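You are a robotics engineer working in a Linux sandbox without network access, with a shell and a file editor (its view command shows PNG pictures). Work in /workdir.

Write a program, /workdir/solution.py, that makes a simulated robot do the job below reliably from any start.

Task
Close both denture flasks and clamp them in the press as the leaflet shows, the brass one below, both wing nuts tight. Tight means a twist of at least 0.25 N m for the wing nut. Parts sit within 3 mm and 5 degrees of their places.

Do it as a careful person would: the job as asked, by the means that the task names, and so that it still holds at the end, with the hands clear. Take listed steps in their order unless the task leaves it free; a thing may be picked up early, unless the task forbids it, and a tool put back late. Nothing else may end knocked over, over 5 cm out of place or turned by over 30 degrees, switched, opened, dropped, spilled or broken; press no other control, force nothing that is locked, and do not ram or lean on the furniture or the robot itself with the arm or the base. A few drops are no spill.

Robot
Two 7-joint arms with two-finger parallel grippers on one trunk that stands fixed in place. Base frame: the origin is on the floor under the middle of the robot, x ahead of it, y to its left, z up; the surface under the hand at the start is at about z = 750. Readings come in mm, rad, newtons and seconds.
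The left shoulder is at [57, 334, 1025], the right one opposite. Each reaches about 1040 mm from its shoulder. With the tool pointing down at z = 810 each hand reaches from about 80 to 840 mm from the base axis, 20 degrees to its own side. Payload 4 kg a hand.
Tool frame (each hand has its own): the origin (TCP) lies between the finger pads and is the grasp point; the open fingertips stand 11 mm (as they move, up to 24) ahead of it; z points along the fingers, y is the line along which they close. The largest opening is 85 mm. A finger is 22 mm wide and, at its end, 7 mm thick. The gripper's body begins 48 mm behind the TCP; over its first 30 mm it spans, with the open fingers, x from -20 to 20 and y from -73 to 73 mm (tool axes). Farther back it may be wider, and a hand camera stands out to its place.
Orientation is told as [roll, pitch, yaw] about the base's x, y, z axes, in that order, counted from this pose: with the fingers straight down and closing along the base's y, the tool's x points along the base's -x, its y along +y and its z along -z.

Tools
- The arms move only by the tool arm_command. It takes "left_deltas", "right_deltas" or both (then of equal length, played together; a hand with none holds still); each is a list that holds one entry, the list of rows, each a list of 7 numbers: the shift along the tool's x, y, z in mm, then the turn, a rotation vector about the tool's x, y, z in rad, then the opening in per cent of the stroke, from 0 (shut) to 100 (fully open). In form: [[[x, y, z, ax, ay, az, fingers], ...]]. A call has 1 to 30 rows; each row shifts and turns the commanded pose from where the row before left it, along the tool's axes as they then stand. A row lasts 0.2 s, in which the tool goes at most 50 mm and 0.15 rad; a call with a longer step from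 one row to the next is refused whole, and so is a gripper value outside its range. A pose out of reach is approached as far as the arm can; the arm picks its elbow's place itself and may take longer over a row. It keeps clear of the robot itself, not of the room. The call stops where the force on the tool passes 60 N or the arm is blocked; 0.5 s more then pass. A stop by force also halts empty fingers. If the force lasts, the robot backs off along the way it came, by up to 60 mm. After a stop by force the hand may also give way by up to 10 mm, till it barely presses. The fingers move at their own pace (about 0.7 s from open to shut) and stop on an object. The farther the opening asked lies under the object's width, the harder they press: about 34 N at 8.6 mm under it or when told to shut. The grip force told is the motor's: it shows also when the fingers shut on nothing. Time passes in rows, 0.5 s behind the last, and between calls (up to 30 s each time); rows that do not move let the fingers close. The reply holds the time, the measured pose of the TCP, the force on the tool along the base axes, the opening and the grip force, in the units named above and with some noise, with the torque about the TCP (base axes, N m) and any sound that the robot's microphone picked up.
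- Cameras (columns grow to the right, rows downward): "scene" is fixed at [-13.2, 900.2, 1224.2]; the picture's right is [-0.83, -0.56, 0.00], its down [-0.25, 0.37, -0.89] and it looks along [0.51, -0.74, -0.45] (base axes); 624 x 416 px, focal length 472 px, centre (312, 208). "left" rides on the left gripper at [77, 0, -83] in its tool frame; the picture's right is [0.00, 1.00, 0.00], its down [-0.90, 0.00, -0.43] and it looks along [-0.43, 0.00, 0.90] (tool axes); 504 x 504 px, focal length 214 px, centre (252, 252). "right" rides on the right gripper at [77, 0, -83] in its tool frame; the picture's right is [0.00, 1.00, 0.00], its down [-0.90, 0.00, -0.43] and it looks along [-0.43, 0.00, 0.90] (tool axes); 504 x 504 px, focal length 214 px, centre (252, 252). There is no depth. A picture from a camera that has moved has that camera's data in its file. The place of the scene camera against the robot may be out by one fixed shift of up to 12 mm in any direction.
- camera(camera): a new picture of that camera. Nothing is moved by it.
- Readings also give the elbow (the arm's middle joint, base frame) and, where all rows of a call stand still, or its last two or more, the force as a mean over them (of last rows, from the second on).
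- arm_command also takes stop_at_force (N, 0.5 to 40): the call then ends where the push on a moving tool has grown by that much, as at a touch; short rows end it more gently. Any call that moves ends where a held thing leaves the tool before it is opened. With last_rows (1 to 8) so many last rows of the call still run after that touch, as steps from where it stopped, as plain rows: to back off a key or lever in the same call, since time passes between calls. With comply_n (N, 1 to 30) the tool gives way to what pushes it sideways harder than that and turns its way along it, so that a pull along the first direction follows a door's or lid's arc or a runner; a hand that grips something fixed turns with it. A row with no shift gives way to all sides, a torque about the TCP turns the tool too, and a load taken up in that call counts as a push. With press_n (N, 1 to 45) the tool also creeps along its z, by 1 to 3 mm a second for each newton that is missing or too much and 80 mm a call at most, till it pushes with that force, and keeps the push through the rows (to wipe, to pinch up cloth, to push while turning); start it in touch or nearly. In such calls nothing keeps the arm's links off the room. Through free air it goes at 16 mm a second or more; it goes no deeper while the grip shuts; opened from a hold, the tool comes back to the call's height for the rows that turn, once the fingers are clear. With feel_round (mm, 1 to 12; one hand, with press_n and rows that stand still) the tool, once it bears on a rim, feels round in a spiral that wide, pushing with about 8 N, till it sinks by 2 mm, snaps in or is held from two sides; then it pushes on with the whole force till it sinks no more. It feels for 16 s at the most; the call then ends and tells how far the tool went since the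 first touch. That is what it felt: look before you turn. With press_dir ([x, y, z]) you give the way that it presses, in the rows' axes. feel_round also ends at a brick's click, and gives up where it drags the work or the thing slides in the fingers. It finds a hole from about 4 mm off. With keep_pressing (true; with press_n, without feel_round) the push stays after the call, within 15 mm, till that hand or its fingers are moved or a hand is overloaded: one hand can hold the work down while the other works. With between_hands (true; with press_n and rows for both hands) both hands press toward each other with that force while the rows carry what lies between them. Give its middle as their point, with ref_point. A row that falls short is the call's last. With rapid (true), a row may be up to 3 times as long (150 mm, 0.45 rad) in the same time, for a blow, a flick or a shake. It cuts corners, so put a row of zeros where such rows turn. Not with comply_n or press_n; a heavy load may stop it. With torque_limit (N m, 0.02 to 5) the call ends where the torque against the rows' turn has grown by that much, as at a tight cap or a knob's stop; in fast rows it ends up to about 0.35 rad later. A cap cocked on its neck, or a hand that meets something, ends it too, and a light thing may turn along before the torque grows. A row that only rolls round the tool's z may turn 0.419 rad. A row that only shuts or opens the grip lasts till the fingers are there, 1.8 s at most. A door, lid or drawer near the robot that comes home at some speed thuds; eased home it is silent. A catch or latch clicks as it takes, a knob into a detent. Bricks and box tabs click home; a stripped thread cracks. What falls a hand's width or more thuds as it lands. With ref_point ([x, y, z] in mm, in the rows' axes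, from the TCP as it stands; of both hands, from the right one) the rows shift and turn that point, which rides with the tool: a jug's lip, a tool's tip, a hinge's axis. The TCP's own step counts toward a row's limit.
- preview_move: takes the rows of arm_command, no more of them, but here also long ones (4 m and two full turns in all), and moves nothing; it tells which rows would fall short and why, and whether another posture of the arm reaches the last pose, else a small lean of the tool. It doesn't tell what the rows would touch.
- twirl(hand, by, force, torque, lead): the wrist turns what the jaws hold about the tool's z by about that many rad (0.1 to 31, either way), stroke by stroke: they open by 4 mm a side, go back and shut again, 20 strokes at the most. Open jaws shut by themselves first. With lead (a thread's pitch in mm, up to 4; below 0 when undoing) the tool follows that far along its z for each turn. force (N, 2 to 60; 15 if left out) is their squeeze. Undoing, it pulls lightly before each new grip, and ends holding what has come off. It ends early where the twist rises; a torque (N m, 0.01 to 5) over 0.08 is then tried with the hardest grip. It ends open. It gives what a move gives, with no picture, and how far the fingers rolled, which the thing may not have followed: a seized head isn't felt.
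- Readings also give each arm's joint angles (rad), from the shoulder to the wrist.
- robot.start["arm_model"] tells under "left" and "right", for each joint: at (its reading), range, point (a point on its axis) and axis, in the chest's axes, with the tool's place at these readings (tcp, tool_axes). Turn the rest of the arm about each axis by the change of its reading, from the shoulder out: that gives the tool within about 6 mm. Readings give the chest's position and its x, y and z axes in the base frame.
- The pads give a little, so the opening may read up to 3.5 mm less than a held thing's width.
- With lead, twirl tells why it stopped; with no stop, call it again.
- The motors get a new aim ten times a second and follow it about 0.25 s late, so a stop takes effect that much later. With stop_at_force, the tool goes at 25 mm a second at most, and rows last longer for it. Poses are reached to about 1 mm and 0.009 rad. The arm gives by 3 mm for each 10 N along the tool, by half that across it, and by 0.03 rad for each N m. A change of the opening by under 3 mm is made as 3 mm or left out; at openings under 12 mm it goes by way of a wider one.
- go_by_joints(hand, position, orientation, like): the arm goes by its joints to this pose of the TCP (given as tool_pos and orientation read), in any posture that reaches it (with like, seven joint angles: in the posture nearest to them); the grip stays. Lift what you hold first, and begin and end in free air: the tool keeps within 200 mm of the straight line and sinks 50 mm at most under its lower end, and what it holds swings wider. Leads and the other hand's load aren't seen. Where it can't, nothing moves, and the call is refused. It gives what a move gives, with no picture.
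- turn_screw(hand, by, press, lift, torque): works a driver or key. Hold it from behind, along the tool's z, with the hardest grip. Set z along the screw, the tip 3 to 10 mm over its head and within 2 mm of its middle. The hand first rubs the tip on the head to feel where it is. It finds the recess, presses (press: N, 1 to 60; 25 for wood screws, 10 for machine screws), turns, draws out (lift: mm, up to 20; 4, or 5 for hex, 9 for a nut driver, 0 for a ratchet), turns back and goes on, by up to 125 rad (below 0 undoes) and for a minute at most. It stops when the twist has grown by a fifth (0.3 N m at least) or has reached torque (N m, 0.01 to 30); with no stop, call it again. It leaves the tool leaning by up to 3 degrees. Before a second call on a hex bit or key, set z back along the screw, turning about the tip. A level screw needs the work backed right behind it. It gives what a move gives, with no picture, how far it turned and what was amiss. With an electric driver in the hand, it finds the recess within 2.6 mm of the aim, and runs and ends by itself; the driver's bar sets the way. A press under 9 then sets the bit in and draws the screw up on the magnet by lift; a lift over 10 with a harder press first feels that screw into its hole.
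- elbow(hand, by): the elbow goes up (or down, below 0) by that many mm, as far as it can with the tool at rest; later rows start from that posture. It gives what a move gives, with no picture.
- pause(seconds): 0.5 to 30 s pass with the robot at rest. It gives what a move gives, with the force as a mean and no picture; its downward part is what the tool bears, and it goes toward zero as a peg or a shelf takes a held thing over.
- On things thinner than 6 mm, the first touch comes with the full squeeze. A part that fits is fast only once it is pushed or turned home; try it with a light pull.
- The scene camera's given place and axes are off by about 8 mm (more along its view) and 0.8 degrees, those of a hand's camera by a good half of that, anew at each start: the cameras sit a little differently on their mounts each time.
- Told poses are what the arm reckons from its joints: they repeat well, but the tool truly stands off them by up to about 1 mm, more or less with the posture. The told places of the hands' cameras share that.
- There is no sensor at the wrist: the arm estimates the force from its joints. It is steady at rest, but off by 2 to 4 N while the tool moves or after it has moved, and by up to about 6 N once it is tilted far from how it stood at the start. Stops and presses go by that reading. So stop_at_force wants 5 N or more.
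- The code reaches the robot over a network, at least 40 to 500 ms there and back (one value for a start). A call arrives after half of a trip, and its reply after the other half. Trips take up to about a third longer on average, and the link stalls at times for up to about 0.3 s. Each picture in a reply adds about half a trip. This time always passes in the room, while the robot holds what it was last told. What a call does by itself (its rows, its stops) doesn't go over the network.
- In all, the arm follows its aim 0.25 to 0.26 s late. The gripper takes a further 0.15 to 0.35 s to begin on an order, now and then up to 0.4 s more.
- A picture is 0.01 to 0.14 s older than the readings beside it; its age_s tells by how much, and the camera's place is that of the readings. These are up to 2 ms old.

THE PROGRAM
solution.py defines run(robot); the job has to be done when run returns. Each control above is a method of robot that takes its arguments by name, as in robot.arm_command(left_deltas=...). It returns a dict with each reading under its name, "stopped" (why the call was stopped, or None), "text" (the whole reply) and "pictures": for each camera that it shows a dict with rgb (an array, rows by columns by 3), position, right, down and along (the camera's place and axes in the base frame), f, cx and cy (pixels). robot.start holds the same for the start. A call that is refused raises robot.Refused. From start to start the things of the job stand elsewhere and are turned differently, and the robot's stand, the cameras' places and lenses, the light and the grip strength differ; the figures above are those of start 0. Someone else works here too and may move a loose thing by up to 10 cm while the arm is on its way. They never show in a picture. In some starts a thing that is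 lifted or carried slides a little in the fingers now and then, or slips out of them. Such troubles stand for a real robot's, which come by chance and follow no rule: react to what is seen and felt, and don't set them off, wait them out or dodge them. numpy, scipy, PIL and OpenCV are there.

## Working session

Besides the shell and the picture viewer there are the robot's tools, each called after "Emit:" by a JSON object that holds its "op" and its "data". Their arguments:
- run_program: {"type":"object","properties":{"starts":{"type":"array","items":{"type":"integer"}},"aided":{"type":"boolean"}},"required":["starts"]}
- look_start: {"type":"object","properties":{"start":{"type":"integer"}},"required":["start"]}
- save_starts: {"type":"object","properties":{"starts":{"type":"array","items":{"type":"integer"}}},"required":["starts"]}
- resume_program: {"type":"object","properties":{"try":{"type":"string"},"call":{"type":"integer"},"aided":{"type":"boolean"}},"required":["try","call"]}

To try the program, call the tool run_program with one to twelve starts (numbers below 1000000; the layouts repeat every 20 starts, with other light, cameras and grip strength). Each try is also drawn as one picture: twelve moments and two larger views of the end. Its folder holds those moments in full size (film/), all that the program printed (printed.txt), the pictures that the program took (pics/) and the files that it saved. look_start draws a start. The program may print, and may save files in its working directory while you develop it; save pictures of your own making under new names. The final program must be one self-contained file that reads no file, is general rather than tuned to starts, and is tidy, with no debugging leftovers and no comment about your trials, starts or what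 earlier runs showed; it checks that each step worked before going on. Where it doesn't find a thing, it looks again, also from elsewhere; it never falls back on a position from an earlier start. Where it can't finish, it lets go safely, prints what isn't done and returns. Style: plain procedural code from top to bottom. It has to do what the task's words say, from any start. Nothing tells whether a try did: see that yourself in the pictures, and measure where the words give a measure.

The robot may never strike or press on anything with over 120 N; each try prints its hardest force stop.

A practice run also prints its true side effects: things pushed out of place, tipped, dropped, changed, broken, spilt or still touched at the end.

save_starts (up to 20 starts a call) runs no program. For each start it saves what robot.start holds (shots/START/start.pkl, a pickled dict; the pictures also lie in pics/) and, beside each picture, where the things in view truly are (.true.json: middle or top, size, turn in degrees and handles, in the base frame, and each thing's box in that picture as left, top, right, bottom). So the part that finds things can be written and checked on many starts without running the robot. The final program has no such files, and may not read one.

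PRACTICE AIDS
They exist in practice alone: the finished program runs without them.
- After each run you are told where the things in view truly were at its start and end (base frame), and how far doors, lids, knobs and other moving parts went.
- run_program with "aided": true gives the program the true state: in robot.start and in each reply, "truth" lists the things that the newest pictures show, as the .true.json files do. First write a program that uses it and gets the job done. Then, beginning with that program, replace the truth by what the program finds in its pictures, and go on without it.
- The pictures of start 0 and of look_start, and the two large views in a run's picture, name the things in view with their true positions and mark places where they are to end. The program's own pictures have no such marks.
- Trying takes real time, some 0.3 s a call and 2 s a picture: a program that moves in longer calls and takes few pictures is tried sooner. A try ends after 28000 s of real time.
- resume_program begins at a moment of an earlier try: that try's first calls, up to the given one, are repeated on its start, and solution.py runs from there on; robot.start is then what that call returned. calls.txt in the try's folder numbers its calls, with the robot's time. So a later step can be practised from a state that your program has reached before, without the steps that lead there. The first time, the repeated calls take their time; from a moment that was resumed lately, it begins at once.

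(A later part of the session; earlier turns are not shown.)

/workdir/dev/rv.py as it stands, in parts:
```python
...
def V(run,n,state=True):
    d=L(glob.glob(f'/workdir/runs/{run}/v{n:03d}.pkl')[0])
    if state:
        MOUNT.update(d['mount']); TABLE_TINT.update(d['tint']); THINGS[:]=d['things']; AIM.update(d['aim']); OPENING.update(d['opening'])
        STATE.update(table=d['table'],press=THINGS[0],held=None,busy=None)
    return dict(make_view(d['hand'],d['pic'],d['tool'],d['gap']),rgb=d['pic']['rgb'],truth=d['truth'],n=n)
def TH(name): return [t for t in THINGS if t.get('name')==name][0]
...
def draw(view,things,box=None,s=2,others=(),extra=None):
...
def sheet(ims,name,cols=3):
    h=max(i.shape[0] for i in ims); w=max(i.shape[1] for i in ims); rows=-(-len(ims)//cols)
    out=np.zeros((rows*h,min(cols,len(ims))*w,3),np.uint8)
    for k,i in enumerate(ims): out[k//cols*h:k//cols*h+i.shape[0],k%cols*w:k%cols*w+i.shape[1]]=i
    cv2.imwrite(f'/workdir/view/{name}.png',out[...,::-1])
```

Emit:
{"op": "run_program", "data": {"starts": [62,63,64,65,66,67,68,69,71,72], "aided": true}}

```text
start 62: the program ran to its end; ended at 1266 s after 529 calls; force stops 0; side effects: none; picture: runs/049_start62/film.png
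truly, at the start (base frame, mm): flask press middle [588.0, 64.0, 843.0], turned -99.0 degrees; brass flask bottom middle [332.0, 472.0, 778.0], turned -167.0 degrees; brass flask ring middle [571.0, 419.0, 775.0], turned -94.0 degrees; brass flask lid middle [570.0, 278.0, 766.0], turned -94.0 degrees; alloy flask bottom middle [381.0, -170.0, 778.0], turned 58.0 degrees; alloy flask ring middle [571.0, -119.0, 775.0], turned -34.0 degrees; alloy flask lid middle [586.0, -288.0, 766.0], turned 175.0 degrees; pressure bar middle [389.0, -338.0, 767.0], turned 81.0 degrees; press spring middle [746.0, 407.0, 761.0], turned 39.0 degrees; press spring middle [579.0, 182.0, 760.0], turned 170.0 degrees; wing nut middle [445.0, 121.0, 763.0], turned 85.0 degrees; wing nut middle [445.0, 31.0, 763.0], turned 112.0 degrees; right flask board middle [505.0, -210.0, 758.0], turned -90.0 degrees; left flask board middle [482.0, 355.0, 760.0], turned -94.0 degrees; flask press leaflet middle [834.0, 95.0, 883.0], turned -79.0 degrees
truly, at the end (base frame, mm): flask press middle [588.0, 64.0, 843.0], turned -99.0 degrees; brass flask bottom middle [588.0, 64.0, 786.0], turned -99.0 degrees; brass flask ring middle [589.0, 64.0, 807.0], turned -99.0 degrees; brass flask lid middle [588.0, 64.0, 826.0], turned -99.0 degrees; alloy flask bottom middle [588.0, 64.0, 848.0], turned -99.0 degrees; alloy flask ring middle [588.0, 64.0, 869.0], turned -99.0 degrees; alloy flask lid middle [588.0, 64.0, 888.0], turned -99.0 degrees; pressure bar middle [588.0, 64.0, 896.0], turned -98.0 degrees; press spring middle [597.0, 129.0, 913.0], turned 37.0 degrees; press spring middle [578.0, -2.0, 913.0], turned 65.0 degrees; wing nut middle [598.0, 129.0, 937.0], turned -174.0 degrees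; wing nut middle [577.0, -1.0, 937.0], turned -169.0 degrees; left flask board middle [482.0, 355.0, 760.0], turned -94.0 degrees; right flask board middle [505.0, -210.0, 758.0], turned -90.0 degrees
alloy lid: it has slipped out of the fingers
alloy lid: it has slipped out of the fingers
second spring: it does not lie right
Both flasks are clamped in the press and both nuts are tight.

start 63: the program ran to its end; ended at 1365 s after 570 calls; force stops 0; side effects: none; picture: runs/049_start63/film.png
truly, at the start (base frame, mm): flask press middle [444.0, 113.0, 843.0], turned -91.0 degrees; brass flask bottom middle [277.0, 523.0, 778.0], turned 38.0 degrees; brass flask ring middle [589.0, 470.0, 772.0], turned -22.0 degrees; brass flask lid middle [499.0, 320.0, 766.0], turned -90.0 degrees; alloy flask bottom middle [297.0, -65.0, 778.0], turned 15.0 degrees; alloy flask ring middle [472.0, -113.0, 775.0], turned 105.0 degrees; alloy flask lid middle [539.0, -292.0, 765.0], turned -60.0 degrees; pressure bar middle [399.0, -291.0, 763.0], turned 93.0 degrees; press spring middle [332.0, 215.0, 761.0], turned -87.0 degrees; press spring middle [320.0, 53.0, 761.0], turned 10.0 degrees; wing nut middle [332.0, 162.0, 763.0], turned 101.0 degrees; wing nut middle [423.0, 583.0, 763.0], turned -84.0 degrees; right flask board middle [399.0, -145.0, 758.0], turned -91.0 degrees; left flask board middle [405.0, 390.0, 760.0], turned -90.0 degrees; flask press leaflet middle [729.0, 131.0, 883.0], turned -92.0 degrees
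truly, at the end (base frame, mm): flask press middle [444.0, 113.0, 843.0], turned -91.0 degrees; brass flask bottom middle [444.0, 113.0, 786.0], turned -92.0 degrees; brass flask ring middle [444.0, 112.0, 807.0], turned -92.0 degrees; brass flask lid middle [444.0, 113.0, 826.0], turned -92.0 degrees; alloy flask bottom middle [444.0, 113.0, 848.0], turned -92.0 degrees; alloy flask ring middle [444.0, 114.0, 869.0], turned 89.0 degrees; alloy flask lid middle [444.0, 113.0, 888.0], turned -92.0 degrees; pressure bar middle [444.0, 113.0, 896.0], turned -91.0 degrees; press spring middle [442.0, 47.0, 913.0], turned -106.0 degrees; press spring middle [445.0, 178.0, 913.0], turned 10.0 degrees; wing nut middle [442.0, 47.0, 937.0], turned 140.0 degrees; wing nut middle [445.0, 179.0, 937.0], turned 3.0 degrees; left flask board middle [405.0, 390.0, 760.0], turned -90.0 degrees; right flask board middle [399.0, -145.0, 758.0], turned -91.0 degrees; flask press leaflet middle [729.0, 131.0, 883.0], turned -92.0 degrees
second nut: it has slipped out of the fingers
second nut: it has slipped out of the fingers
second nut: it does not go into its place
Both flasks are clamped in the press and both nuts are tight.

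start 64: the program ran to its end; ended at 1004 s after 425 calls; force stops 0; side effects: none; picture: runs/049_start64/film.png
truly, at the start (base frame, mm): flask press middle [464.0, 102.0, 843.0], turned -97.0 degrees; brass flask bottom middle [281.0, 246.0, 778.0], turned -109.0 degrees; brass flask ring middle [579.0, 486.0, 774.0], turned -102.0 degrees; brass flask lid middle [472.0, 292.0, 766.0], turned 0.0 degrees; alloy flask bottom middle [299.0, 12.0, 775.0], turned 90.0 degrees; alloy flask ring middle [532.0, -115.0, 775.0], turned 3.0 degrees; alloy flask lid middle [519.0, -290.0, 766.0], turned 76.0 degrees; pressure bar middle [328.0, -224.0, 770.0], turned 123.0 degrees; press spring middle [479.0, 420.0, 769.0], turned 132.0 degrees; press spring middle [571.0, 134.0, 761.0], turned -133.0 degrees; wing nut middle [248.0, 91.0, 763.0], turned -157.0 degrees; wing nut middle [350.0, 560.0, 763.0], turned -159.0 degrees; flask press leaflet middle [711.0, 147.0, 883.0], turned -89.0 degrees; right flask board middle [400.0, -167.0, 758.0], turned -94.0 degrees; left flask board middle [405.0, 390.0, 760.0], turned -90.0 degrees
truly, at the end (base frame, mm): flask press middle [464.0, 102.0, 843.0], turned -97.0 degrees; brass flask bottom middle [464.0, 102.0, 786.0], turned -97.0 degrees; brass flask ring middle [464.0, 101.0, 807.0], turned -97.0 degrees; brass flask lid middle [464.0, 101.0, 826.0], turned 83.0 degrees; alloy flask bottom middle [464.0, 102.0, 848.0], turned -97.0 degrees; alloy flask ring middle [465.0, 102.0, 869.0], turned 83.0 degrees; alloy flask lid middle [465.0, 101.0, 888.0], turned 83.0 degrees; pressure bar middle [464.0, 102.0, 896.0], turned -97.0 degrees; press spring middle [472.0, 167.0, 913.0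], turned 119.0 degrees; press spring middle [456.0, 36.0, 912.0], turned -112.0 degrees; wing nut middle [456.0, 36.0, 936.0], turned -106.0 degrees; wing nut middle [472.0, 168.0, 937.0], turned -119.0 degrees; left flask board middle [405.0, 390.0, 760.0], turned -90.0 degrees; right flask board middle [400.0, -167.0, 758.0], turned -94.0 degrees; flask press leaflet middle [711.0, 147.0, 883.0], turned -89.0 degrees
Both flasks are clamped in the press and both nuts are tight.

start 65: the program ran to its end; ended at 1207 s after 497 calls; force stops 0; side effects: none; picture: runs/049_start65/film.png
truly, at the start (base frame, mm): flask press middle [633.0, 61.0, 843.0], turned -102.0 degrees; brass flask bottom middle [485.0, 443.0, 778.0], turned 36.0 degrees; brass flask ring middle [668.0, 506.0, 772.0], turned 70.0 degrees; brass flask lid middle [617.0, 235.0, 766.0], turned 82.0 degrees; alloy flask bottom middle [457.0, -180.0, 778.0], turned -85.0 degrees; alloy flask ring middle [610.0, -157.0, 775.0], turned -104.0 degrees; alloy flask lid middle [653.0, -353.0, 766.0], turned 109.0 degrees; pressure bar middle [472.0, -347.0, 768.0], turned -108.0 degrees; press spring middle [682.0, 370.0, 769.0], turned 104.0 degrees; press spring middle [359.0, 309.0, 761.0], turned -149.0 degrees; wing nut middle [501.0, 66.0, 763.0], turned 147.0 degrees; wing nut middle [411.0, 232.0, 771.0], turned -130.0 degrees; left flask board middle [556.0, 344.0, 760.0], turned -93.0 degrees; right flask board middle [547.0, -243.0, 758.0], turned -85.0 degrees
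truly, at the end (base frame, mm): flask press middle [633.0, 61.0, 843.0], turned -102.0 degrees; brass flask bottom middle [634.0, 61.0, 786.0], turned -102.0 degrees; brass flask ring middle [634.0, 61.0, 807.0], turned -102.0 degrees; brass flask lid middle [634.0, 61.0, 826.0], turned 78.0 degrees; alloy flask bottom middle [633.0, 61.0, 848.0], turned -102.0 degrees; alloy flask ring middle [633.0, 61.0, 869.0], turned -102.0 degrees; alloy flask lid middle [633.0, 61.0, 888.0], turned 78.0 degrees; pressure bar middle [634.0, 61.0, 896.0], turned 78.0 degrees; press spring middle [648.0, 125.0, 913.0], turned 93.0 degrees; press spring middle [621.0, -3.0, 912.0], turned -142.0 degrees; wing nut middle [647.0, 126.0, 937.0], turned -147.0 degrees; wing nut middle [620.0, -3.0, 936.0], turned -92.0 degrees; left flask board middle [556.0, 344.0, 760.0], turned -93.0 degrees; right flask board middle [547.0, -243.0, 758.0], turned -85.0 degrees
Both flasks are clamped in the press and both nuts are tight.

start 66: the program ran to its end; ended at 1112 s after 465 calls; force stops 0; side effects: none; picture: runs/049_start66/film.png
truly, at the start (base frame, mm): flask press middle [582.0, 105.0, 843.0], turned -97.0 degrees; brass flask bottom middle [342.0, 421.0, 778.0], turned -17.0 degrees; brass flask ring middle [599.0, 493.0, 775.0], turned -172.0 degrees; brass flask lid middle [580.0, 309.0, 766.0], turned 144.0 degrees; alloy flask bottom middle [388.0, -60.0, 778.0], turned -47.0 degrees; alloy flask ring middle [613.0, -83.0, 775.0], turned 75.0 degrees; alloy flask lid middle [651.0, -298.0, 766.0], turned 158.0 degrees; pressure bar middle [370.0, -229.0, 764.0], turned 92.0 degrees; press spring middle [354.0, 192.0, 761.0], turned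 -159.0 degrees; press spring middle [469.0, 109.0, 761.0], turned -1.0 degrees; wing nut middle [333.0, 66.0, 763.0], turned -72.0 degrees; wing nut middle [340.0, 289.0, 771.0], turned 162.0 degrees; left flask board middle [480.0, 396.0, 760.0], turned -93.0 degrees; right flask board middle [505.0, -171.0, 758.0], turned -89.0 degrees; flask press leaflet middle [822.0, 99.0, 883.0], turned -84.0 degrees
truly, at the end (base frame, mm): flask press middle [582.0, 105.0, 843.0], turned -97.0 degrees; brass flask bottom middle [582.0, 105.0, 786.0], turned -97.0 degrees; brass flask ring middle [583.0, 105.0, 807.0], turned 83.0 degrees; brass flask lid middle [583.0, 105.0, 826.0], turned -97.0 degrees; alloy flask bottom middle [583.0, 105.0, 848.0], turned -97.0 degrees; alloy flask ring middle [582.0, 105.0, 869.0], turned -97.0 degrees; alloy flask lid middle [582.0, 105.0, 888.0], turned 83.0 degrees; pressure bar middle [582.0, 105.0, 896.0], turned -97.0 degrees; press spring middle [590.0, 171.0, 913.0], turned -171.0 degrees; press spring middle [574.0, 39.0, 912.0], turned 9.0 degrees; wing nut middle [573.0, 40.0, 936.0], turned -130.0 degrees; wing nut middle [590.0, 171.0, 937.0], turned -83.0 degrees; left flask board middle [480.0, 396.0, 760.0], turned -93.0 degrees; right flask board middle [505.0, -171.0, 758.0], turned -89.0 degrees
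brass lid: it has been moved
bar: it has slipped out of the fingers
Both flasks are clamped in the press and both nuts are tight.

start 67: the program ran to its end; ended at 1027 s after 421 calls; force stops 0; side effects: none; picture: runs/049_start67/film.png
truly, at the start (base frame, mm): flask press middle [475.0, 129.0, 843.0], turned -79.0 degrees; brass flask bottom middle [349.0, 593.0, 775.0], turned 102.0 degrees; brass flask ring middle [534.0, 544.0, 775.0], turned 102.0 degrees; brass flask lid middle [522.0, 361.0, 766.0], turned 143.0 degrees; alloy flask bottom middle [317.0, -318.0, 778.0], turned 100.0 degrees; alloy flask ring middle [541.0, -114.0, 775.0], turned -90.0 degrees; alloy flask lid middle [556.0, -317.0, 766.0], turned -132.0 degrees; pressure bar middle [430.0, -310.0, 767.0], turned 98.0 degrees; press spring middle [337.0, 460.0, 769.0], turned -76.0 degrees; press spring middle [352.0, 79.0, 761.0], turned 61.0 degrees; wing nut middle [326.0, 153.0, 763.0], turned -130.0 degrees; wing nut middle [347.0, 295.0, 771.0], turned 65.0 degrees; right flask board middle [457.0, -184.0, 758.0], turned -90.0 degrees; left flask board middle [465.0, 429.0, 760.0], turned -91.0 degrees; flask press leaflet middle [785.0, 105.0, 883.0], turned -92.0 degrees
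truly, at the end (base frame, mm): flask press middle [475.0, 129.0, 843.0], turned -79.0 degrees; brass flask bottom middle [476.0, 129.0, 786.0], turned -80.0 degrees; brass flask ring middle [476.0, 129.0, 807.0], turned 100.0 degrees; brass flask lid middle [476.0, 129.0, 826.0], turned 100.0 degrees; alloy flask bottom middle [475.0, 128.0, 848.0], turned -80.0 degrees; alloy flask ring middle [475.0, 128.0, 869.0], turned -79.0 degrees; alloy flask lid middle [475.0, 128.0, 888.0], turned -79.0 degrees; pressure bar middle [476.0, 129.0, 896.0], turned 100.0 degrees; press spring middle [487.0, 63.0, 912.0], turned -66.0 degrees; press spring middle [463.0, 193.0, 913.0], turned 61.0 degrees; wing nut middle [463.0, 194.0, 937.0], turned 45.0 degrees; wing nut middle [487.0, 64.0, 936.0], turned 73.0 degrees; left flask board middle [465.0, 429.0, 760.0], turned -91.0 degrees; right flask board middle [457.0, -184.0, 758.0], turned -90.0 degrees
Both flasks are clamped in the press and both nuts are tight.

start 68: the program ran to its end; ended at 1178 s after 458 calls; force stops 0; side effects: none; picture: runs/049_start68/film.png
truly, at the start (base frame, mm): flask press middle [495.0, 111.0, 843.0], turned -88.0 degrees; brass flask bottom middle [346.0, 448.0, 778.0], turned 71.0 degrees; brass flask ring middle [499.0, 411.0, 775.0], turned 85.0 degrees; brass flask lid middle [487.0, 273.0, 766.0], turned -69.0 degrees; alloy flask bottom middle [297.0, -89.0, 778.0], turned 76.0 degrees; alloy flask ring middle [505.0, -147.0, 775.0], turned -89.0 degrees; alloy flask lid middle [566.0, -296.0, 764.0], turned 114.0 degrees; pressure bar middle [405.0, -294.0, 765.0], turned -79.0 degrees; press spring middle [392.0, 598.0, 761.0], turned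 -145.0 degrees; press spring middle [329.0, 276.0, 769.0], turned 149.0 degrees; wing nut middle [243.0, 131.0, 763.0], turned -74.0 degrees; wing nut middle [302.0, 329.0, 771.0], turned -136.0 degrees; right flask board middle [419.0, -144.0, 758.0], turned -89.0 degrees; left flask board middle [405.0, 390.0, 760.0], turned -90.0 degrees; flask press leaflet middle [744.0, 110.0, 883.0], turned -93.0 degrees
truly, at the end (base frame, mm): flask press middle [494.0, 111.0, 843.0], turned -89.0 degrees; brass flask bottom middle [495.0, 111.0, 786.0], turned -89.0 degrees; brass flask ring middle [495.0, 110.0, 807.0], turned 91.0 degrees; brass flask lid middle [495.0, 110.0, 826.0], turned 91.0 degrees; alloy flask bottom middle [495.0, 110.0, 848.0], turned -89.0 degrees; alloy flask ring middle [495.0, 111.0, 869.0], turned -89.0 degrees; alloy flask lid middle [495.0, 111.0, 888.0], turned 91.0 degrees; pressure bar middle [495.0, 111.0, 896.0], turned 91.0 degrees; press spring middle [496.0, 44.0, 912.0], turned -149.0 degrees; press spring middle [493.0, 176.0, 913.0], turned 142.0 degrees; wing nut middle [493.0, 177.0, 937.0], turned 66.0 degrees; wing nut middle [496.0, 45.0, 936.0], turned -121.0 degrees; left flask board middle [405.0, 390.0, 760.0], turned -90.0 degrees; right flask board middle [419.0, -144.0, 758.0], turned -89.0 degrees
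brass lid: it has slipped out of the fingers
Both flasks are clamped in the press and both nuts are tight.

start 69: the program ran to its end; ended at 1123 s after 430 calls; force stops 0; side effects: none; picture: runs/049_start69/film.png
truly, at the start (base frame, mm): flask press middle [493.0, -24.0, 843.0], turned -83.0 degrees; brass flask bottom middle [363.0, 345.0, 778.0], turned -54.0 degrees; brass flask ring middle [587.0, 354.0, 775.0], turned -55.0 degrees; brass flask lid middle [570.0, 192.0, 766.0], turned 25.0 degrees; alloy flask bottom middle [321.0, -40.0, 770.0], turned 51.0 degrees; alloy flask ring middle [332.0, -268.0, 775.0], turned 70.0 degrees; alloy flask lid middle [602.0, -382.0, 766.0], turned 110.0 degrees; pressure bar middle [357.0, -494.0, 766.0], turned -60.0 degrees; press spring middle [476.0, 175.0, 769.0], turned -167.0 degrees; press spring middle [625.0, -88.0, 761.0], turned 179.0 degrees; wing nut middle [298.0, 82.0, 763.0], turned 71.0 degrees; wing nut middle [270.0, 195.0, 763.0], turned 115.0 degrees; left flask board middle [455.0, 240.0, 760.0], turned -90.0 degrees; right flask board middle [444.0, -343.0, 758.0], turned -87.0 degrees; flask press leaflet middle [760.0, -30.0, 883.0], turned -89.0 degrees
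truly, at the end (base frame, mm): flask press middle [494.0, -24.0, 843.0], turned -83.0 degrees; brass flask bottom middle [494.0, -24.0, 786.0], turned -83.0 degrees; brass flask ring middle [495.0, -24.0, 807.0], turned -83.0 degrees; brass flask lid middle [495.0, -24.0, 826.0], turned 97.0 degrees; alloy flask bottom middle [494.0, -24.0, 848.0], turned -83.0 degrees; alloy flask ring middle [494.0, -25.0, 869.0], turned 97.0 degrees; alloy flask lid middle [494.0, -24.0, 888.0], turned 97.0 degrees; pressure bar middle [494.0, -24.0, 896.0], turned -83.0 degrees; press spring middle [502.0, -90.0, 913.0], turned -160.0 degrees; press spring middle [486.0, 41.0, 913.0], turned 168.0 degrees; wing nut middle [501.0, -90.0, 937.0], turned 15.0 degrees; wing nut middle [486.0, 41.0, 937.0], turned 93.0 degrees; right flask board middle [444.0, -343.0, 758.0], turned -87.0 degrees; left flask board middle [455.0, 240.0, 760.0], turned -90.0 degrees
Both flasks are clamped in the press and both nuts are tight.

start 71: the program ran to its end; ended at 1361 s after 482 calls; force stops 0; side effects: none; picture: runs/049_start71/film.png
truly, at the start (base frame, mm): flask press middle [442.0, 113.0, 843.0], turned -102.0 degrees; brass flask bottom middle [321.0, 537.0, 778.0], turned -56.0 degrees; brass flask ring middle [525.0, 519.0, 775.0], turned 167.0 degrees; brass flask lid middle [481.0, 310.0, 766.0], turned 2.0 degrees; alloy flask bottom middle [312.0, -107.0, 778.0], turned -95.0 degrees; alloy flask ring middle [477.0, -102.0, 775.0], turned -123.0 degrees; alloy flask lid middle [484.0, -338.0, 765.0], turned 10.0 degrees; pressure bar middle [334.0, -296.0, 772.0], turned 55.0 degrees; press spring middle [319.0, 196.0, 761.0], turned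 176.0 degrees; press spring middle [314.0, 52.0, 761.0], turned -150.0 degrees; wing nut middle [384.0, 347.0, 771.0], turned -147.0 degrees; wing nut middle [291.0, 135.0, 763.0], turned 68.0 degrees; right flask board middle [395.0, -196.0, 758.0], turned -81.0 degrees; left flask board middle [392.0, 413.0, 760.0], turned -90.0 degrees; flask press leaflet middle [733.0, 111.0, 883.0], turned -80.0 degrees
truly, at the end (base frame, mm): flask press middle [442.0, 113.0, 843.0], turned -102.0 degrees; brass flask bottom middle [443.0, 113.0, 786.0], turned -101.0 degrees; brass flask ring middle [443.0, 113.0, 807.0], turned 78.0 degrees; brass flask lid middle [443.0, 113.0, 826.0], turned 78.0 degrees; alloy flask bottom middle [443.0, 113.0, 848.0], turned -101.0 degrees; alloy flask ring middle [443.0, 113.0, 869.0], turned -102.0 degrees; alloy flask lid middle [443.0, 113.0, 888.0], turned 78.0 degrees; pressure bar middle [443.0, 114.0, 896.0], turned -102.0 degrees; press spring middle [429.0, 48.0, 913.0], turned 171.0 degrees; press spring middle [455.0, 177.0, 913.0], turned -138.0 degrees; wing nut middle [456.0, 178.0, 937.0], turned 134.0 degrees; wing nut middle [429.0, 49.0, 937.0], turned -178.0 degrees; left flask board middle [392.0, 413.0, 760.0], turned -90.0 degrees; right flask board middle [395.0, -196.0, 758.0], turned -81.0 degrees
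bar: it is stuck
bar: it is stuck
Both flasks are clamped in the press and both nuts are tight.

start 72: the program ran to its end; ended at 1132 s after 465 calls; force stops 0; side effects: none; picture: runs/049_start72/film.png
truly, at the start (base frame, mm): flask press middle [492.0, 58.0, 843.0], turned -87.0 degrees; brass flask bottom middle [311.0, 209.0, 778.0], turned 140.0 degrees; brass flask ring middle [601.0, 434.0, 775.0], turned 53.0 degrees; brass flask lid middle [529.0, 299.0, 766.0], turned 87.0 degrees; alloy flask bottom middle [289.0, -158.0, 777.0], turned -150.0 degrees; alloy flask ring middle [308.0, 49.0, 767.0], turned -5.0 degrees; alloy flask lid middle [585.0, -121.0, 766.0], turned -5.0 degrees; pressure bar middle [615.0, -366.0, 763.0], turned 84.0 degrees; press spring middle [472.0, 523.0, 761.0], turned -67.0 degrees; press spring middle [388.0, -29.0, 761.0], turned -76.0 degrees; wing nut middle [409.0, 549.0, 763.0], turned 159.0 degrees; wing nut middle [628.0, 136.0, 763.0], turned -133.0 degrees; left flask board middle [455.0, 340.0, 760.0], turned -90.0 degrees; right flask board middle [464.0, -222.0, 758.0], turned -86.0 degrees; flask press leaflet middle [792.0, 66.0, 883.0], turned -86.0 degrees
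truly, at the end (base frame, mm): flask press middle [492.0, 58.0, 843.0], turned -87.0 degrees; brass flask bottom middle [492.0, 58.0, 786.0], turned -87.0 degrees; brass flask ring middle [492.0, 58.0, 807.0], turned -87.0 degrees; brass flask lid middle [492.0, 58.0, 826.0], turned 93.0 degrees; alloy flask bottom middle [492.0, 58.0, 848.0], turned -87.0 degrees; alloy flask ring middle [492.0, 58.0, 869.0], turned -86.0 degrees; alloy flask lid middle [491.0, 58.0, 888.0], turned -86.0 degrees; pressure bar middle [491.0, 59.0, 896.0], turned 93.0 degrees; press spring middle [487.0, 125.0, 913.0], turned -73.0 degrees; press spring middle [495.0, -8.0, 913.0], turned -88.0 degrees; wing nut middle [488.0, 124.0, 937.0], turned 124.0 degrees; wing nut middle [496.0, -8.0, 937.0], turned -164.0 degrees; left flask board middle [455.0, 340.0, 760.0], turned -90.0 degrees; right flask board middle [464.0, -222.0, 758.0], turned -86.0 degrees
first spring: it has been moved
first spring: it has slipped out of the fingers
Both flasks are clamped in the press and both nuts are tight.
```

```bash
cd /workdir; sed -n '/== bar/,/== first spring/p' runs/049_start71/log.txt | grep -v "sits_on True" | cut -c1-165 | head -56
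```

```text
[525] inspect == bar v59 ok s0.69 m0.69 err[ 1.1 -0.  -0. ] y-0 t2/0 cpu5
[525] choose right cost0.4 w40 pick[ 335.6 -296.3  790.1   -2.2    0.     0. ] put[443.  113.1 914.1  -1.8   0.   -0. ] 
[535] settle v60 s0.71 err[ 1.1 -0.  -0.1] y-0 t1/0 
[544] see_held v61 s0.79/0.78 gap40.0 fz-5.1 slid[-0.2  0.7  0.2] rot[-1.5 -0.1  0. ] err[ 1.1 -0.4  0.2] y-0 t0/0 z41.2 
[552] see_held v62 s0.79/0.80 gap40.0 fz-4.0 slid[-0.5  1.  -0.7] rot[-3.5 -0.1  0. ] err[0.3 0.6 0.2] y1 t4/2 z197.2 
[552] refit_press s0.80 err[ 1.   0.1 -0. ] y0 t0/0 
[558] see_held v63 s0.74/0.76 gap40.0 fz4.2 slid[-0.1  1.3 -0.3] rot[-4.1  0.1 -0. ] err[ 1.2 -0.3  0.7] y-0 t4/1 z140.7 
[558] sits_on False [ 0.6 -0.   0.7] y0.2 t3.9 
[577] see_held v64 s0.71/0.72 gap40.0 fz3.0 slid[-0.1  1.4 -1.2] rot[-4.  -0.4 -0.4] err[1.1 0.4 0.5] y0 t4/0 z140.5 
[577] sits_on False [ 0.5 -0.9  0.5] y-0.1 t4.2 
[580]    stop {'stop_at_force': 10} stopped in row 7 (right hand): the force on the tool changed by as much as was asked; the commanded pose now l
[580] TROUBLE it is stuck v64 ['<module>', 'run', 'install', 'attempt', 'move_part', 'set_in_press']
[583] is_fast False (924.3, -4.7, 920.9, -3.7) 
[593] see_held v65 s0.70/0.71 gap40.0 fz-4.9 slid[-0.2 -0.2 -0.9] rot[-3.1 -0.5 -0.5] err[ 0.4 -0.4  0.2] y0 t1/4 z36.2 
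[599]    stop {'stop_at_force': 9} stopped in row 10 (right hand): the force on the tool changed by as much as was asked; the commanded pose now 
[602] let_go done 
[609] MOVED pressure bar [[429.0, -160.0, 792.0], [443.0, 113.0, 896.0], [442.0, 113.0, 953.0], [335.0, -296.0, 797.0], [334.0, -296.0, 772.0]] -> [429.0, -160.0, 76
[614] inspect == bar v67 ok s0.63 m0.63 err[ 0.4  0.1 -0. ] y0 t0/0 
[614] choose right cost0.4 w40 pick[ 429.4 -159.9  782.1   -1.8   -0.     0. ] put[443.  113.1 914.1  -1.8   0.   -0. ] 
[621] settle v68 s0.63 err[0.5 0.2 0. ] y0 t0/0 
[630] see_held v69 s0.72/0.72 gap40.0 fz-3.8 slid[0.3 0.7 0.2] rot[-0.9 -0.1  0.2] err[1.  0.5 0. ] y0 t1/0 z33.0 
[636] see_held v70 s0.80/0.80 gap40.0 fz-5.7 slid[ 0.8  0.9 -0.5] rot[-2.8  0.1  0.1] err[ 1.   0.1 -0.4] y1 t3/0 z197.6 
[636] refit_press s0.80 err[ 1.   0.1 -0. ] y0 t0/0 
[642] see_held v71 s0.75/0.75 gap40.0 fz1.7 slid[ 0.1  1.2 -0. ] rot[-3.5  0.2  0.1] err[ 0.8 -0.2  0.1] y1 t4/0 z140.1 
[642] sits_on False [-0.3  0.2  0.1] y0.1 t3.7 
[661] see_held v72 s0.71/0.72 gap40.5 fz3.3 slid[ 0.4  1.4 -0.7] rot[-3.3 -0.8 -1.1] err[1.4 0.6 0.3] y-0 t4/0 z140.4 
[661] sits_on False [ 0.6 -0.3  0.3] y-0.8 t4.0 
[664]    stop {'stop_at_force': 10} stopped in row 6 (right hand): the force on the tool changed by as much as was asked; the commanded pose now l
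[664] TROUBLE it is stuck v72 ['<module>', 'run', 'install', 'attempt', 'move_part', 'set_in_press']
[666] is_fast True (916.7, -7.1, 916.7, -0.4) 
[671] let_go done 
[725] take_stock bar ?; first spring err[ 0.6 -0.7 -0. ] t1/0; second spring err[ 0.7 -0.9  0. ] t2/0; first nut err[ 0.7  0.1 -0. ] y-0 t1/0; second nut err[ 0.4 -0
[725] look_again err[ 0.5 -0.1 -0. ] y0 t0/0 cpu14
[749] see_in_press True m0.76 
[749] inspect == bar v81 ok s0.76 m0.76 err[ 0.8 -0.8 -0.1] y0 t2/0 
[760] inspect == first spring v83 ok s0.75 m0.73 err[ 1.  -0.6 -0. ] t0/0 
```

```bash
cd /workdir; grep -B22 -A8 "does not go into" runs/049_start63/log.txt | cut -c1-165; echo; grep -B10 -A6 "does not lie right" runs/049_start62/log.txt | cut -c1-165; echo;  grep -B4 -A3 "slipped" runs/049_start62/log.txt | cut -c1-165
```

```text
[985]    stop {'stop_at_force': 9} stopped in row 7 (right hand): the force on the tool changed by as much as was asked; the commanded pose now l
[985] see_held v115 s0.26/0.28 gap20.4 fz1.4 slid[ 4.9 -0.2 -1.9] rot[-0.4  4.5  1.5] err[-3.7 11.   0.8] y-88 t0/91 z183.8 
[996]    stop {'press_n': 8, 'feel_round': 3, 'press_dir': [0.07792093205630145, 0.001993917754683397, 0.9969575480628374]} stopped in row 2 (right hand): it sank an
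[996] see_held v116 s0.29/0.31 gap20.4 fz1.6 slid[ 4.6 -0.7 -2. ] rot[-0.5  4.5 -0.1] err[-4.3 10.7  0.8] y-85 t1/92 z171.8 
[996] sits_on False [  9.1  -1.8 -11.2] y2.0 t0.8 
[999] see_held v117 s0.23/0.16 gap20.4 fz0.5 slid[ 4.7 -0.  -2.1] rot[-0.5  4.5  0.2] err[-4.4 11.1  1.4] y-85 t1/92 z196.4 
[1000] see_held v118 s0.32/0.21 gap20.4 fz0.2 slid[ 4.8 -0.2 -2.1] rot[-0.6  4.4  1.2] err[-3.1 11.3  0.8] y-87 t0/91 z195.8 
[1000] refit_press s0.18 err[ 1.5 -1.1 -0. ] y-1 t0/0 
[1004]    stop {'stop_at_force': 9} stopped in row 7 (right hand): the force on the tool changed by as much as was asked; the commanded pose now l
[1004] see_held v119 s0.25/0.27 gap20.4 fz2.5 slid[ 4.7 -0.1 -2. ] rot[-0.8  4.4  1. ] err[-3.4 10.9  0.7] y-88 t0/91 z183.7 
[1012]    stop {'press_n': 8, 'feel_round': 3, 'press_dir': [0.07692393372001735, 0.008973211540284812, 0.9969965846961022]} stopped in row 2 (right hand): it sank a
[1012] see_held v120 s0.32/0.24 gap20.4 fz3.3 slid[ 4.7 -0.1 -2. ] rot[-0.9  4.4  0.6] err[-3.9 11.2  1.2] y-86 t1/92 z172.2 
[1012] sits_on False [  7.5   1.2 -10.8] y0.9 t0.6 
[1015] see_held v121 s0.22/0.19 gap20.4 fz-0.8 slid[ 4.7 -0.1 -2. ] rot[-0.9  4.4  0.6] err[-3.9 10.8  0.8] y-86 t1/92 z196.8 
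[1017] see_held v122 s0.32/0.22 gap20.4 fz-1.2 slid[ 4.8 -0.3 -2. ] rot[-0.9  4.3  1. ] err[-4.  10.9  1. ] y-87 t0/91 z196.0 
[1017] refit_press s0.21 err[ 1.5 -1.1 -0. ] y-1 t0/0 
[1020]    stop {'stop_at_force': 9} stopped in row 7 (right hand): the force on the tool changed by as much as was asked; the commanded pose now l
[1020] see_held v123 s0.25/0.25 gap20.4 fz3.7 slid[ 4.3 -0.1 -2. ] rot[-1.   4.3  0.4] err[-3.8 10.9  0.9] y-87 t0/91 z183.9 
[1029]    stop {'press_n': 8, 'feel_round': 3, 'press_dir': [0.07891785247166004, 0.015949417432517134, 0.996753524520894]} stopped in row 2 (right hand): it sank an
[1029] see_held v124 s0.29/0.25 gap20.4 fz2.3 slid[ 4.7  0.2 -1.9] rot[-1.1  4.3  1.4] err[-3.4 11.6  0.8] y-83 t1/93 z171.8 
[1029] sits_on False [  7.    0.9 -11.2] y0.1 t1.5 
[1031] see_held v125 s0.23/0.19 gap20.4 fz-0.5 slid[ 4.5 -0.5 -2. ] rot[-1.1  4.3 -0.5] err[-4.5 11.   1.3] y-81 t1/93 z197.3 
[1031] TROUBLE it does not go into its place v125 ['<module>', 'run', 'install', 'attempt', 'move_part', 'set_in_press']
[1034] is_fast False (976.9, 0.1, 973.8, 0.8) 
[1039] see_held v126 s0.16/0.22 gap20.4 fz0.7 slid[ 4.5 -0.5 -2. ] rot[-1.1  4.3 -0.5] err[ 0.7 11.6  0.5] y-87 t0/91 z35.5 
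[1042]    stop {'stop_at_force': 9} stopped in row 8 (right hand): the force on the tool changed by as much as was asked; the commanded pose now l
[1045] let_go done 
[1057] MOVED wing nut [[429.0, -83.0, 798.0], [445.0, 179.0, 938.0], [451.0, 28.0, 959.0], [450.0, 28.0, 934.0], [449.0, 34.0, 946.0], [448.0, 34.0, 958.0], [450.0, 
[1061] inspect == second nut v128 ok s0.66 m0.69 err[-0.1 -0.4  0. ] y1 t0/0 
[1061] choose left cost0.6 w21 pick[434.9 -61.4 786.7   0.9   0.    0. ] put[443.7  46.  961.7   1.    0.   -0. ] 
[1067] settle v129 s0.65 err[ 0.1 -0.4  0. ] y1 t0/0 

[737] choose left cost-0.8 w20 pick[582.4 194.4 778.2   1.4  -0.6   0.1] put[566.5 -12.9 927.8   0.9   0.6  -0.5] 
[745] settle v100 s0.48 err[ 0.5 -0.7  0.3] t90/90 
[752] see_held v101 s0.50/0.58 gap20.0 fz-1.2 slid[-0.6  0.4  0.9] rot[-0.2  0.4 -0.1] err[ 0.2 -0.8 -0.6] t91/90 z34.6 
[761] see_held v102 s0.58/0.59 gap20.0 fz-1.1 slid[-1.4  0.8  1.4] rot[-0.2  1.   0.3] err[-0.2  0.9 -0.6] t1/179 z196.4 
[761] refit_press s0.68 err[-0.3 -0.2  0. ] y-0 t0/0 
[766] see_held v103 s0.69/0.69 gap20.0 fz5.5 slid[-0.9  0.6  1.7] rot[-0.2  1.7  0.6] err[ 0.1  0.6 -0.5] t2/179 z151.5 
[766] sits_on True [-0.7 -0.5 -0.5] y-0.1 t1.6 
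[766] sits_on True [-0.7 -0.5 -0.5] y-0.1 t1.6 
[770] settle v104 s0.54 err[ 4.1  4.4 -3.7] t13/180 
[770] sits_on False [-2.2 -6.5 -3.7] y12.5 t13.3 
[770] TROUBLE it does not lie right v104 ['_run_code', '<module>', 'run', 'install', 'attempt', 'move_part']
[770] let_go done 
[782] see_in_press True m0.74 
[782] inspect == second spring v106 ok s0.74 m0.74 err[-0.6 -0.6  0.9] t0/180 
[782] sits_on True [1.2 0.3 0.9] y-90.0 t0.1 
[790] inspect == first nut v108 ok s0.58 m0.59 err[ 0.1 -0.   0. ] y-0 t0/0 cpu4
[790] choose left cost0.6 w21 pick[445.1 121.  778.7   1.5   0.   -0. ] put[598.  129.  961.7   1.4  -0.    0. ] 

[379] settle v51 s0.82 err[-1.  1. -0.] y0 t0/0 
[390] see_held v52 s0.71/0.71 gap18.0 fz-0.8 slid[0.3 0.1 1.2] rot[ 0.5 -1.3 -0.1] err[-1.1  1.  -0.8] y-1 t2/0 z134.2 
[394]    stop {} stopped in row 13 (right hand): the held thing left the tool; the commanded pose is now the measured one
[394]     heard thud
[394] TROUBLE it has slipped out of the fingers v52 ['hover_over', 'travel', 'go_clear', 'move', 'command', 'lose']
[398] let_go done 
[438] inspect == alloy lid v56 ok s0.84 m0.84 err[-1.1  1.1  0. ] y0 t0/0 cpu17
[438] choose left cost-0.2 w18 pick[509.2 -61.1 782.9   2.2   0.   -0. ] put[532.9  72.3 904.9   3.    0.    0. ] 
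[452] settle v57 s0.76 err[-0.8  1.  -0. ] y0 t0/0 
[463] see_held v58 s0.80/0.80 gap18.0 fz-2.4 slid[ 0.7 -0.1 -0. ] rot[-0.9 -0.5  0.3] err[-0.7  0.2 -0.2] y-0 t1/0 z134.8 
[465]    stop {} stopped in row 3 (left hand): the held thing left the tool; the commanded pose is now the measured one
[465]     heard thud
[465] TROUBLE it has slipped out of the fingers v58 ['hover_over', 'travel', 'go_clear', 'move', 'command', 'lose']
[468] let_go done 
[508] take_stock alloy lid err[-1.9  1.   0.8] y-0 t1/0; bar err[-1.9  1.8 -1.3] y0 t9/8; first spring err[ 1.2 -0.2  0. ] t1/0; second spring err[-0.3 -0.2  0.2] t8
[508] look_again err[-0.6 -0.3  0. ] y-1 t0/0 cpu22
```

```bash
cd /workdir; sed -n '/== second nut/,/v115/p' runs/049_start63/log.txt | cut -c1-175 | head -40; cat > /tmp/a.py <<'E'
exec(open('/workdir/dev/rv.py').read())
ims=[]
for n in map(int,sys.argv[2:]):
    v=V(sys.argv[1],n); t=TH('second nut')
    F=v['tool']@t['held'] if v['gap']<25 else t['frame']
    ims.append(draw(v,[(t['kind'],F)],480,3))
sheet(ims,'a')
E
python3 /tmp/a.py 049_start63 110 111 112 113 114 115
```

```text
[720] inspect == second nut v85 ok s0.59 m0.60 err[ 0. -0.  0.] y1 t0/0 cpu4
[720] choose left cost0.6 w21 pick[332.  162.  778.7   1.8   0.    0. ] put[442.4  47.  961.7   1.5   0.   -0. ] 
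[726] out_of_posture left [0.297, 0.33, -0.339, 2.292, 0.201, 0.548, -0.49] 
[737] settle v86 s0.59 err[0.1 0.  0. ] y1 t0/0 
[744] see_held v87 s0.64/0.66 gap20.7 fz-2.4 slid[ 0.2  0.1 -0.1] rot[ 0.3 -0.2  0.2] err[ 0.1 -0.1  0. ] y0 t0/0 z25.0 
[746]    stop {} stopped in row 7 (left hand): the held thing left the tool; the commanded pose is now the measured one
[746] TROUBLE it has slipped out of the fingers v87 ['hover_over', 'travel', 'go_clear', 'move', 'command', 'lose']
[750] let_go done 
[773] inspect == second nut v91 ok s0.58 m0.58 err[1.3 0.  1. ] y-1 t88/90 cpu14
[773] choose none 
[773] choose right cost-7.0 w49 pick[359.1 157.9 774.4   0.1   0.   -0.4] put[301.7 162.1 774.8  -2.4  -0.3   0.3] 
[796] settle v92 s0.58 err[ 1.2 -0.1  0.8] y0 t89/90 
[803] see_held v93 s0.51/0.51 gap49.3 fz-0.9 slid[0.8 0.2 1.1] rot[ 0.1  0.1 -1. ] err[ 1.2 -0.2  0.7] y0 t89/90 z35.5 
[803] out_of_posture right [1.215, 0.78, 0.068, 1.623, 0.447, 0.59, 1.677] 
[823] see_held v94 s0.46/0.45 gap48.7 fz1.4 slid[1.  0.6 1.5] rot[ 0.1  0.3 -1.1] err[ 2.1 -0.7  0.2] y0 t87/87 z37.4 
[840] MOVED wing nut [[299.0, 161.0, 788.0], [445.0, 179.0, 938.0], [359.0, 159.0, 785.0], [359.0, 158.0, 760.0], [332.0, 162.0, 788.0], [332.0, 162.0, 763.0], [445.0, 179.0, 
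[845] inspect == second nut v96 ok s0.55 m0.55 err[ 0.3 -0.5  0.5] y-0 t90/90 cpu5
[845] choose none 
[845] choose right cost-7.0 w49 pick[293.7 156.  774.2  -2.4   0.2  -0.2] put[308.6 171.5 779.9  -0.8  -0.6  -0.6] 
[862] settle v97 s0.47 err[ 0.7 -0.6  0.7] y-1 t89/90 
[870] see_held v98 s0.50/0.50 gap48.4 fz0.3 slid[0.7 0.4 1.1] rot[ 0.  -0.4 -0.8] err[ 1.9 -0.9  0.5] y0 t89/90 z34.2 
[876] TROUBLE right hand out of reach, approached as far as the arm can v98 ['set_aside', 'hover_over', 'travel', 'go_clear', 'move', 'command']
[885]    stop {} stopped in row 18 (right hand): the held thing left the tool; the commanded pose is now the measured one
[885]     heard thud
[885] TROUBLE it has slipped out of the fingers v98 ['travel', 'rest', 'go_clear', 'move', 'command', 'lose']
[888] let_go done 
[930] take_stock second nut err[-0.5 -3.5  4. ] y-4 t5/167 
[930] look_again err[ 0.5 -0.4 -0. ] y0 t0/0 cpu9
[941] inspect == second nut v107 ok s0.45 m0.38 err[ 0.6 -3.6  9.7] y-0 t16/167 
[941] choose right cost0.6 w21 pick[ 422.6 -283.9  791.8   -4.7   -0.1    0.3] put[443.5  46.6 961.7  -4.2   0.   -0. ] 
[950] settle v108 s0.45 err[ 0.9 -4.  12. ] y-1 t17/167 
[957] see_held v109 s0.33/0.39 gap20.7 fz-0.6 slid[-2.2  0.3 -0.6] rot[-0.1  0.1  2.7] err[ 2.8 -1.4 12. ] y-11 t17/159 z42.5 
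[968] see_held v110 s0.18/0.18 gap20.4 fz9.6 slid[-2.2  0.3 -0.6] rot[-0.1  0.1  2.7] err[-1.7  4.6  7.6] y-34 t1/117 z204.6 
[968] refit_press s0.71 err[ 1.5 -1.1 -0. ] y-1 t0/0 
[971]    stop {'stop_at_force': 9} stopped in row 5 (right hand): the force on the tool changed by as much as was asked; the commanded pose now l
[971] see_held v111 s0.14/0.33 gap20.4 fz0.9 slid[ 4.5  0.2 -2. ] rot[-0.2  4.6  2.5] err[-3.4 10.8  1.8] y-74 t5/96 z203.9 
[977]    stop {'press_n': 8, 'feel_round': 3, 'press_dir': [-0.003999989333341868, -0.015999189347703335, 0.9998640037652866]} stopped in row 2 (right hand): it sank and bears
[977] see_held v112 s0.31/0.16 gap20.4 fz1.6 slid[ 5.   0.1 -2. ] rot[-0.3  4.5  2.8] err[-4.3 11.3  1.8] y-78 t4/95 z185.8 
[977] sits_on False [-5.  -4.8  2.8] y-0.3 t3.9 
[980] see_held v113 s0.31/0.31 gap20.4 fz-0.9 slid[ 4.8  0.1 -2. ] rot[-0.3  4.5  1.9] err[-3.9 11.   1. ] y-77 t4/95 z197.0 
```

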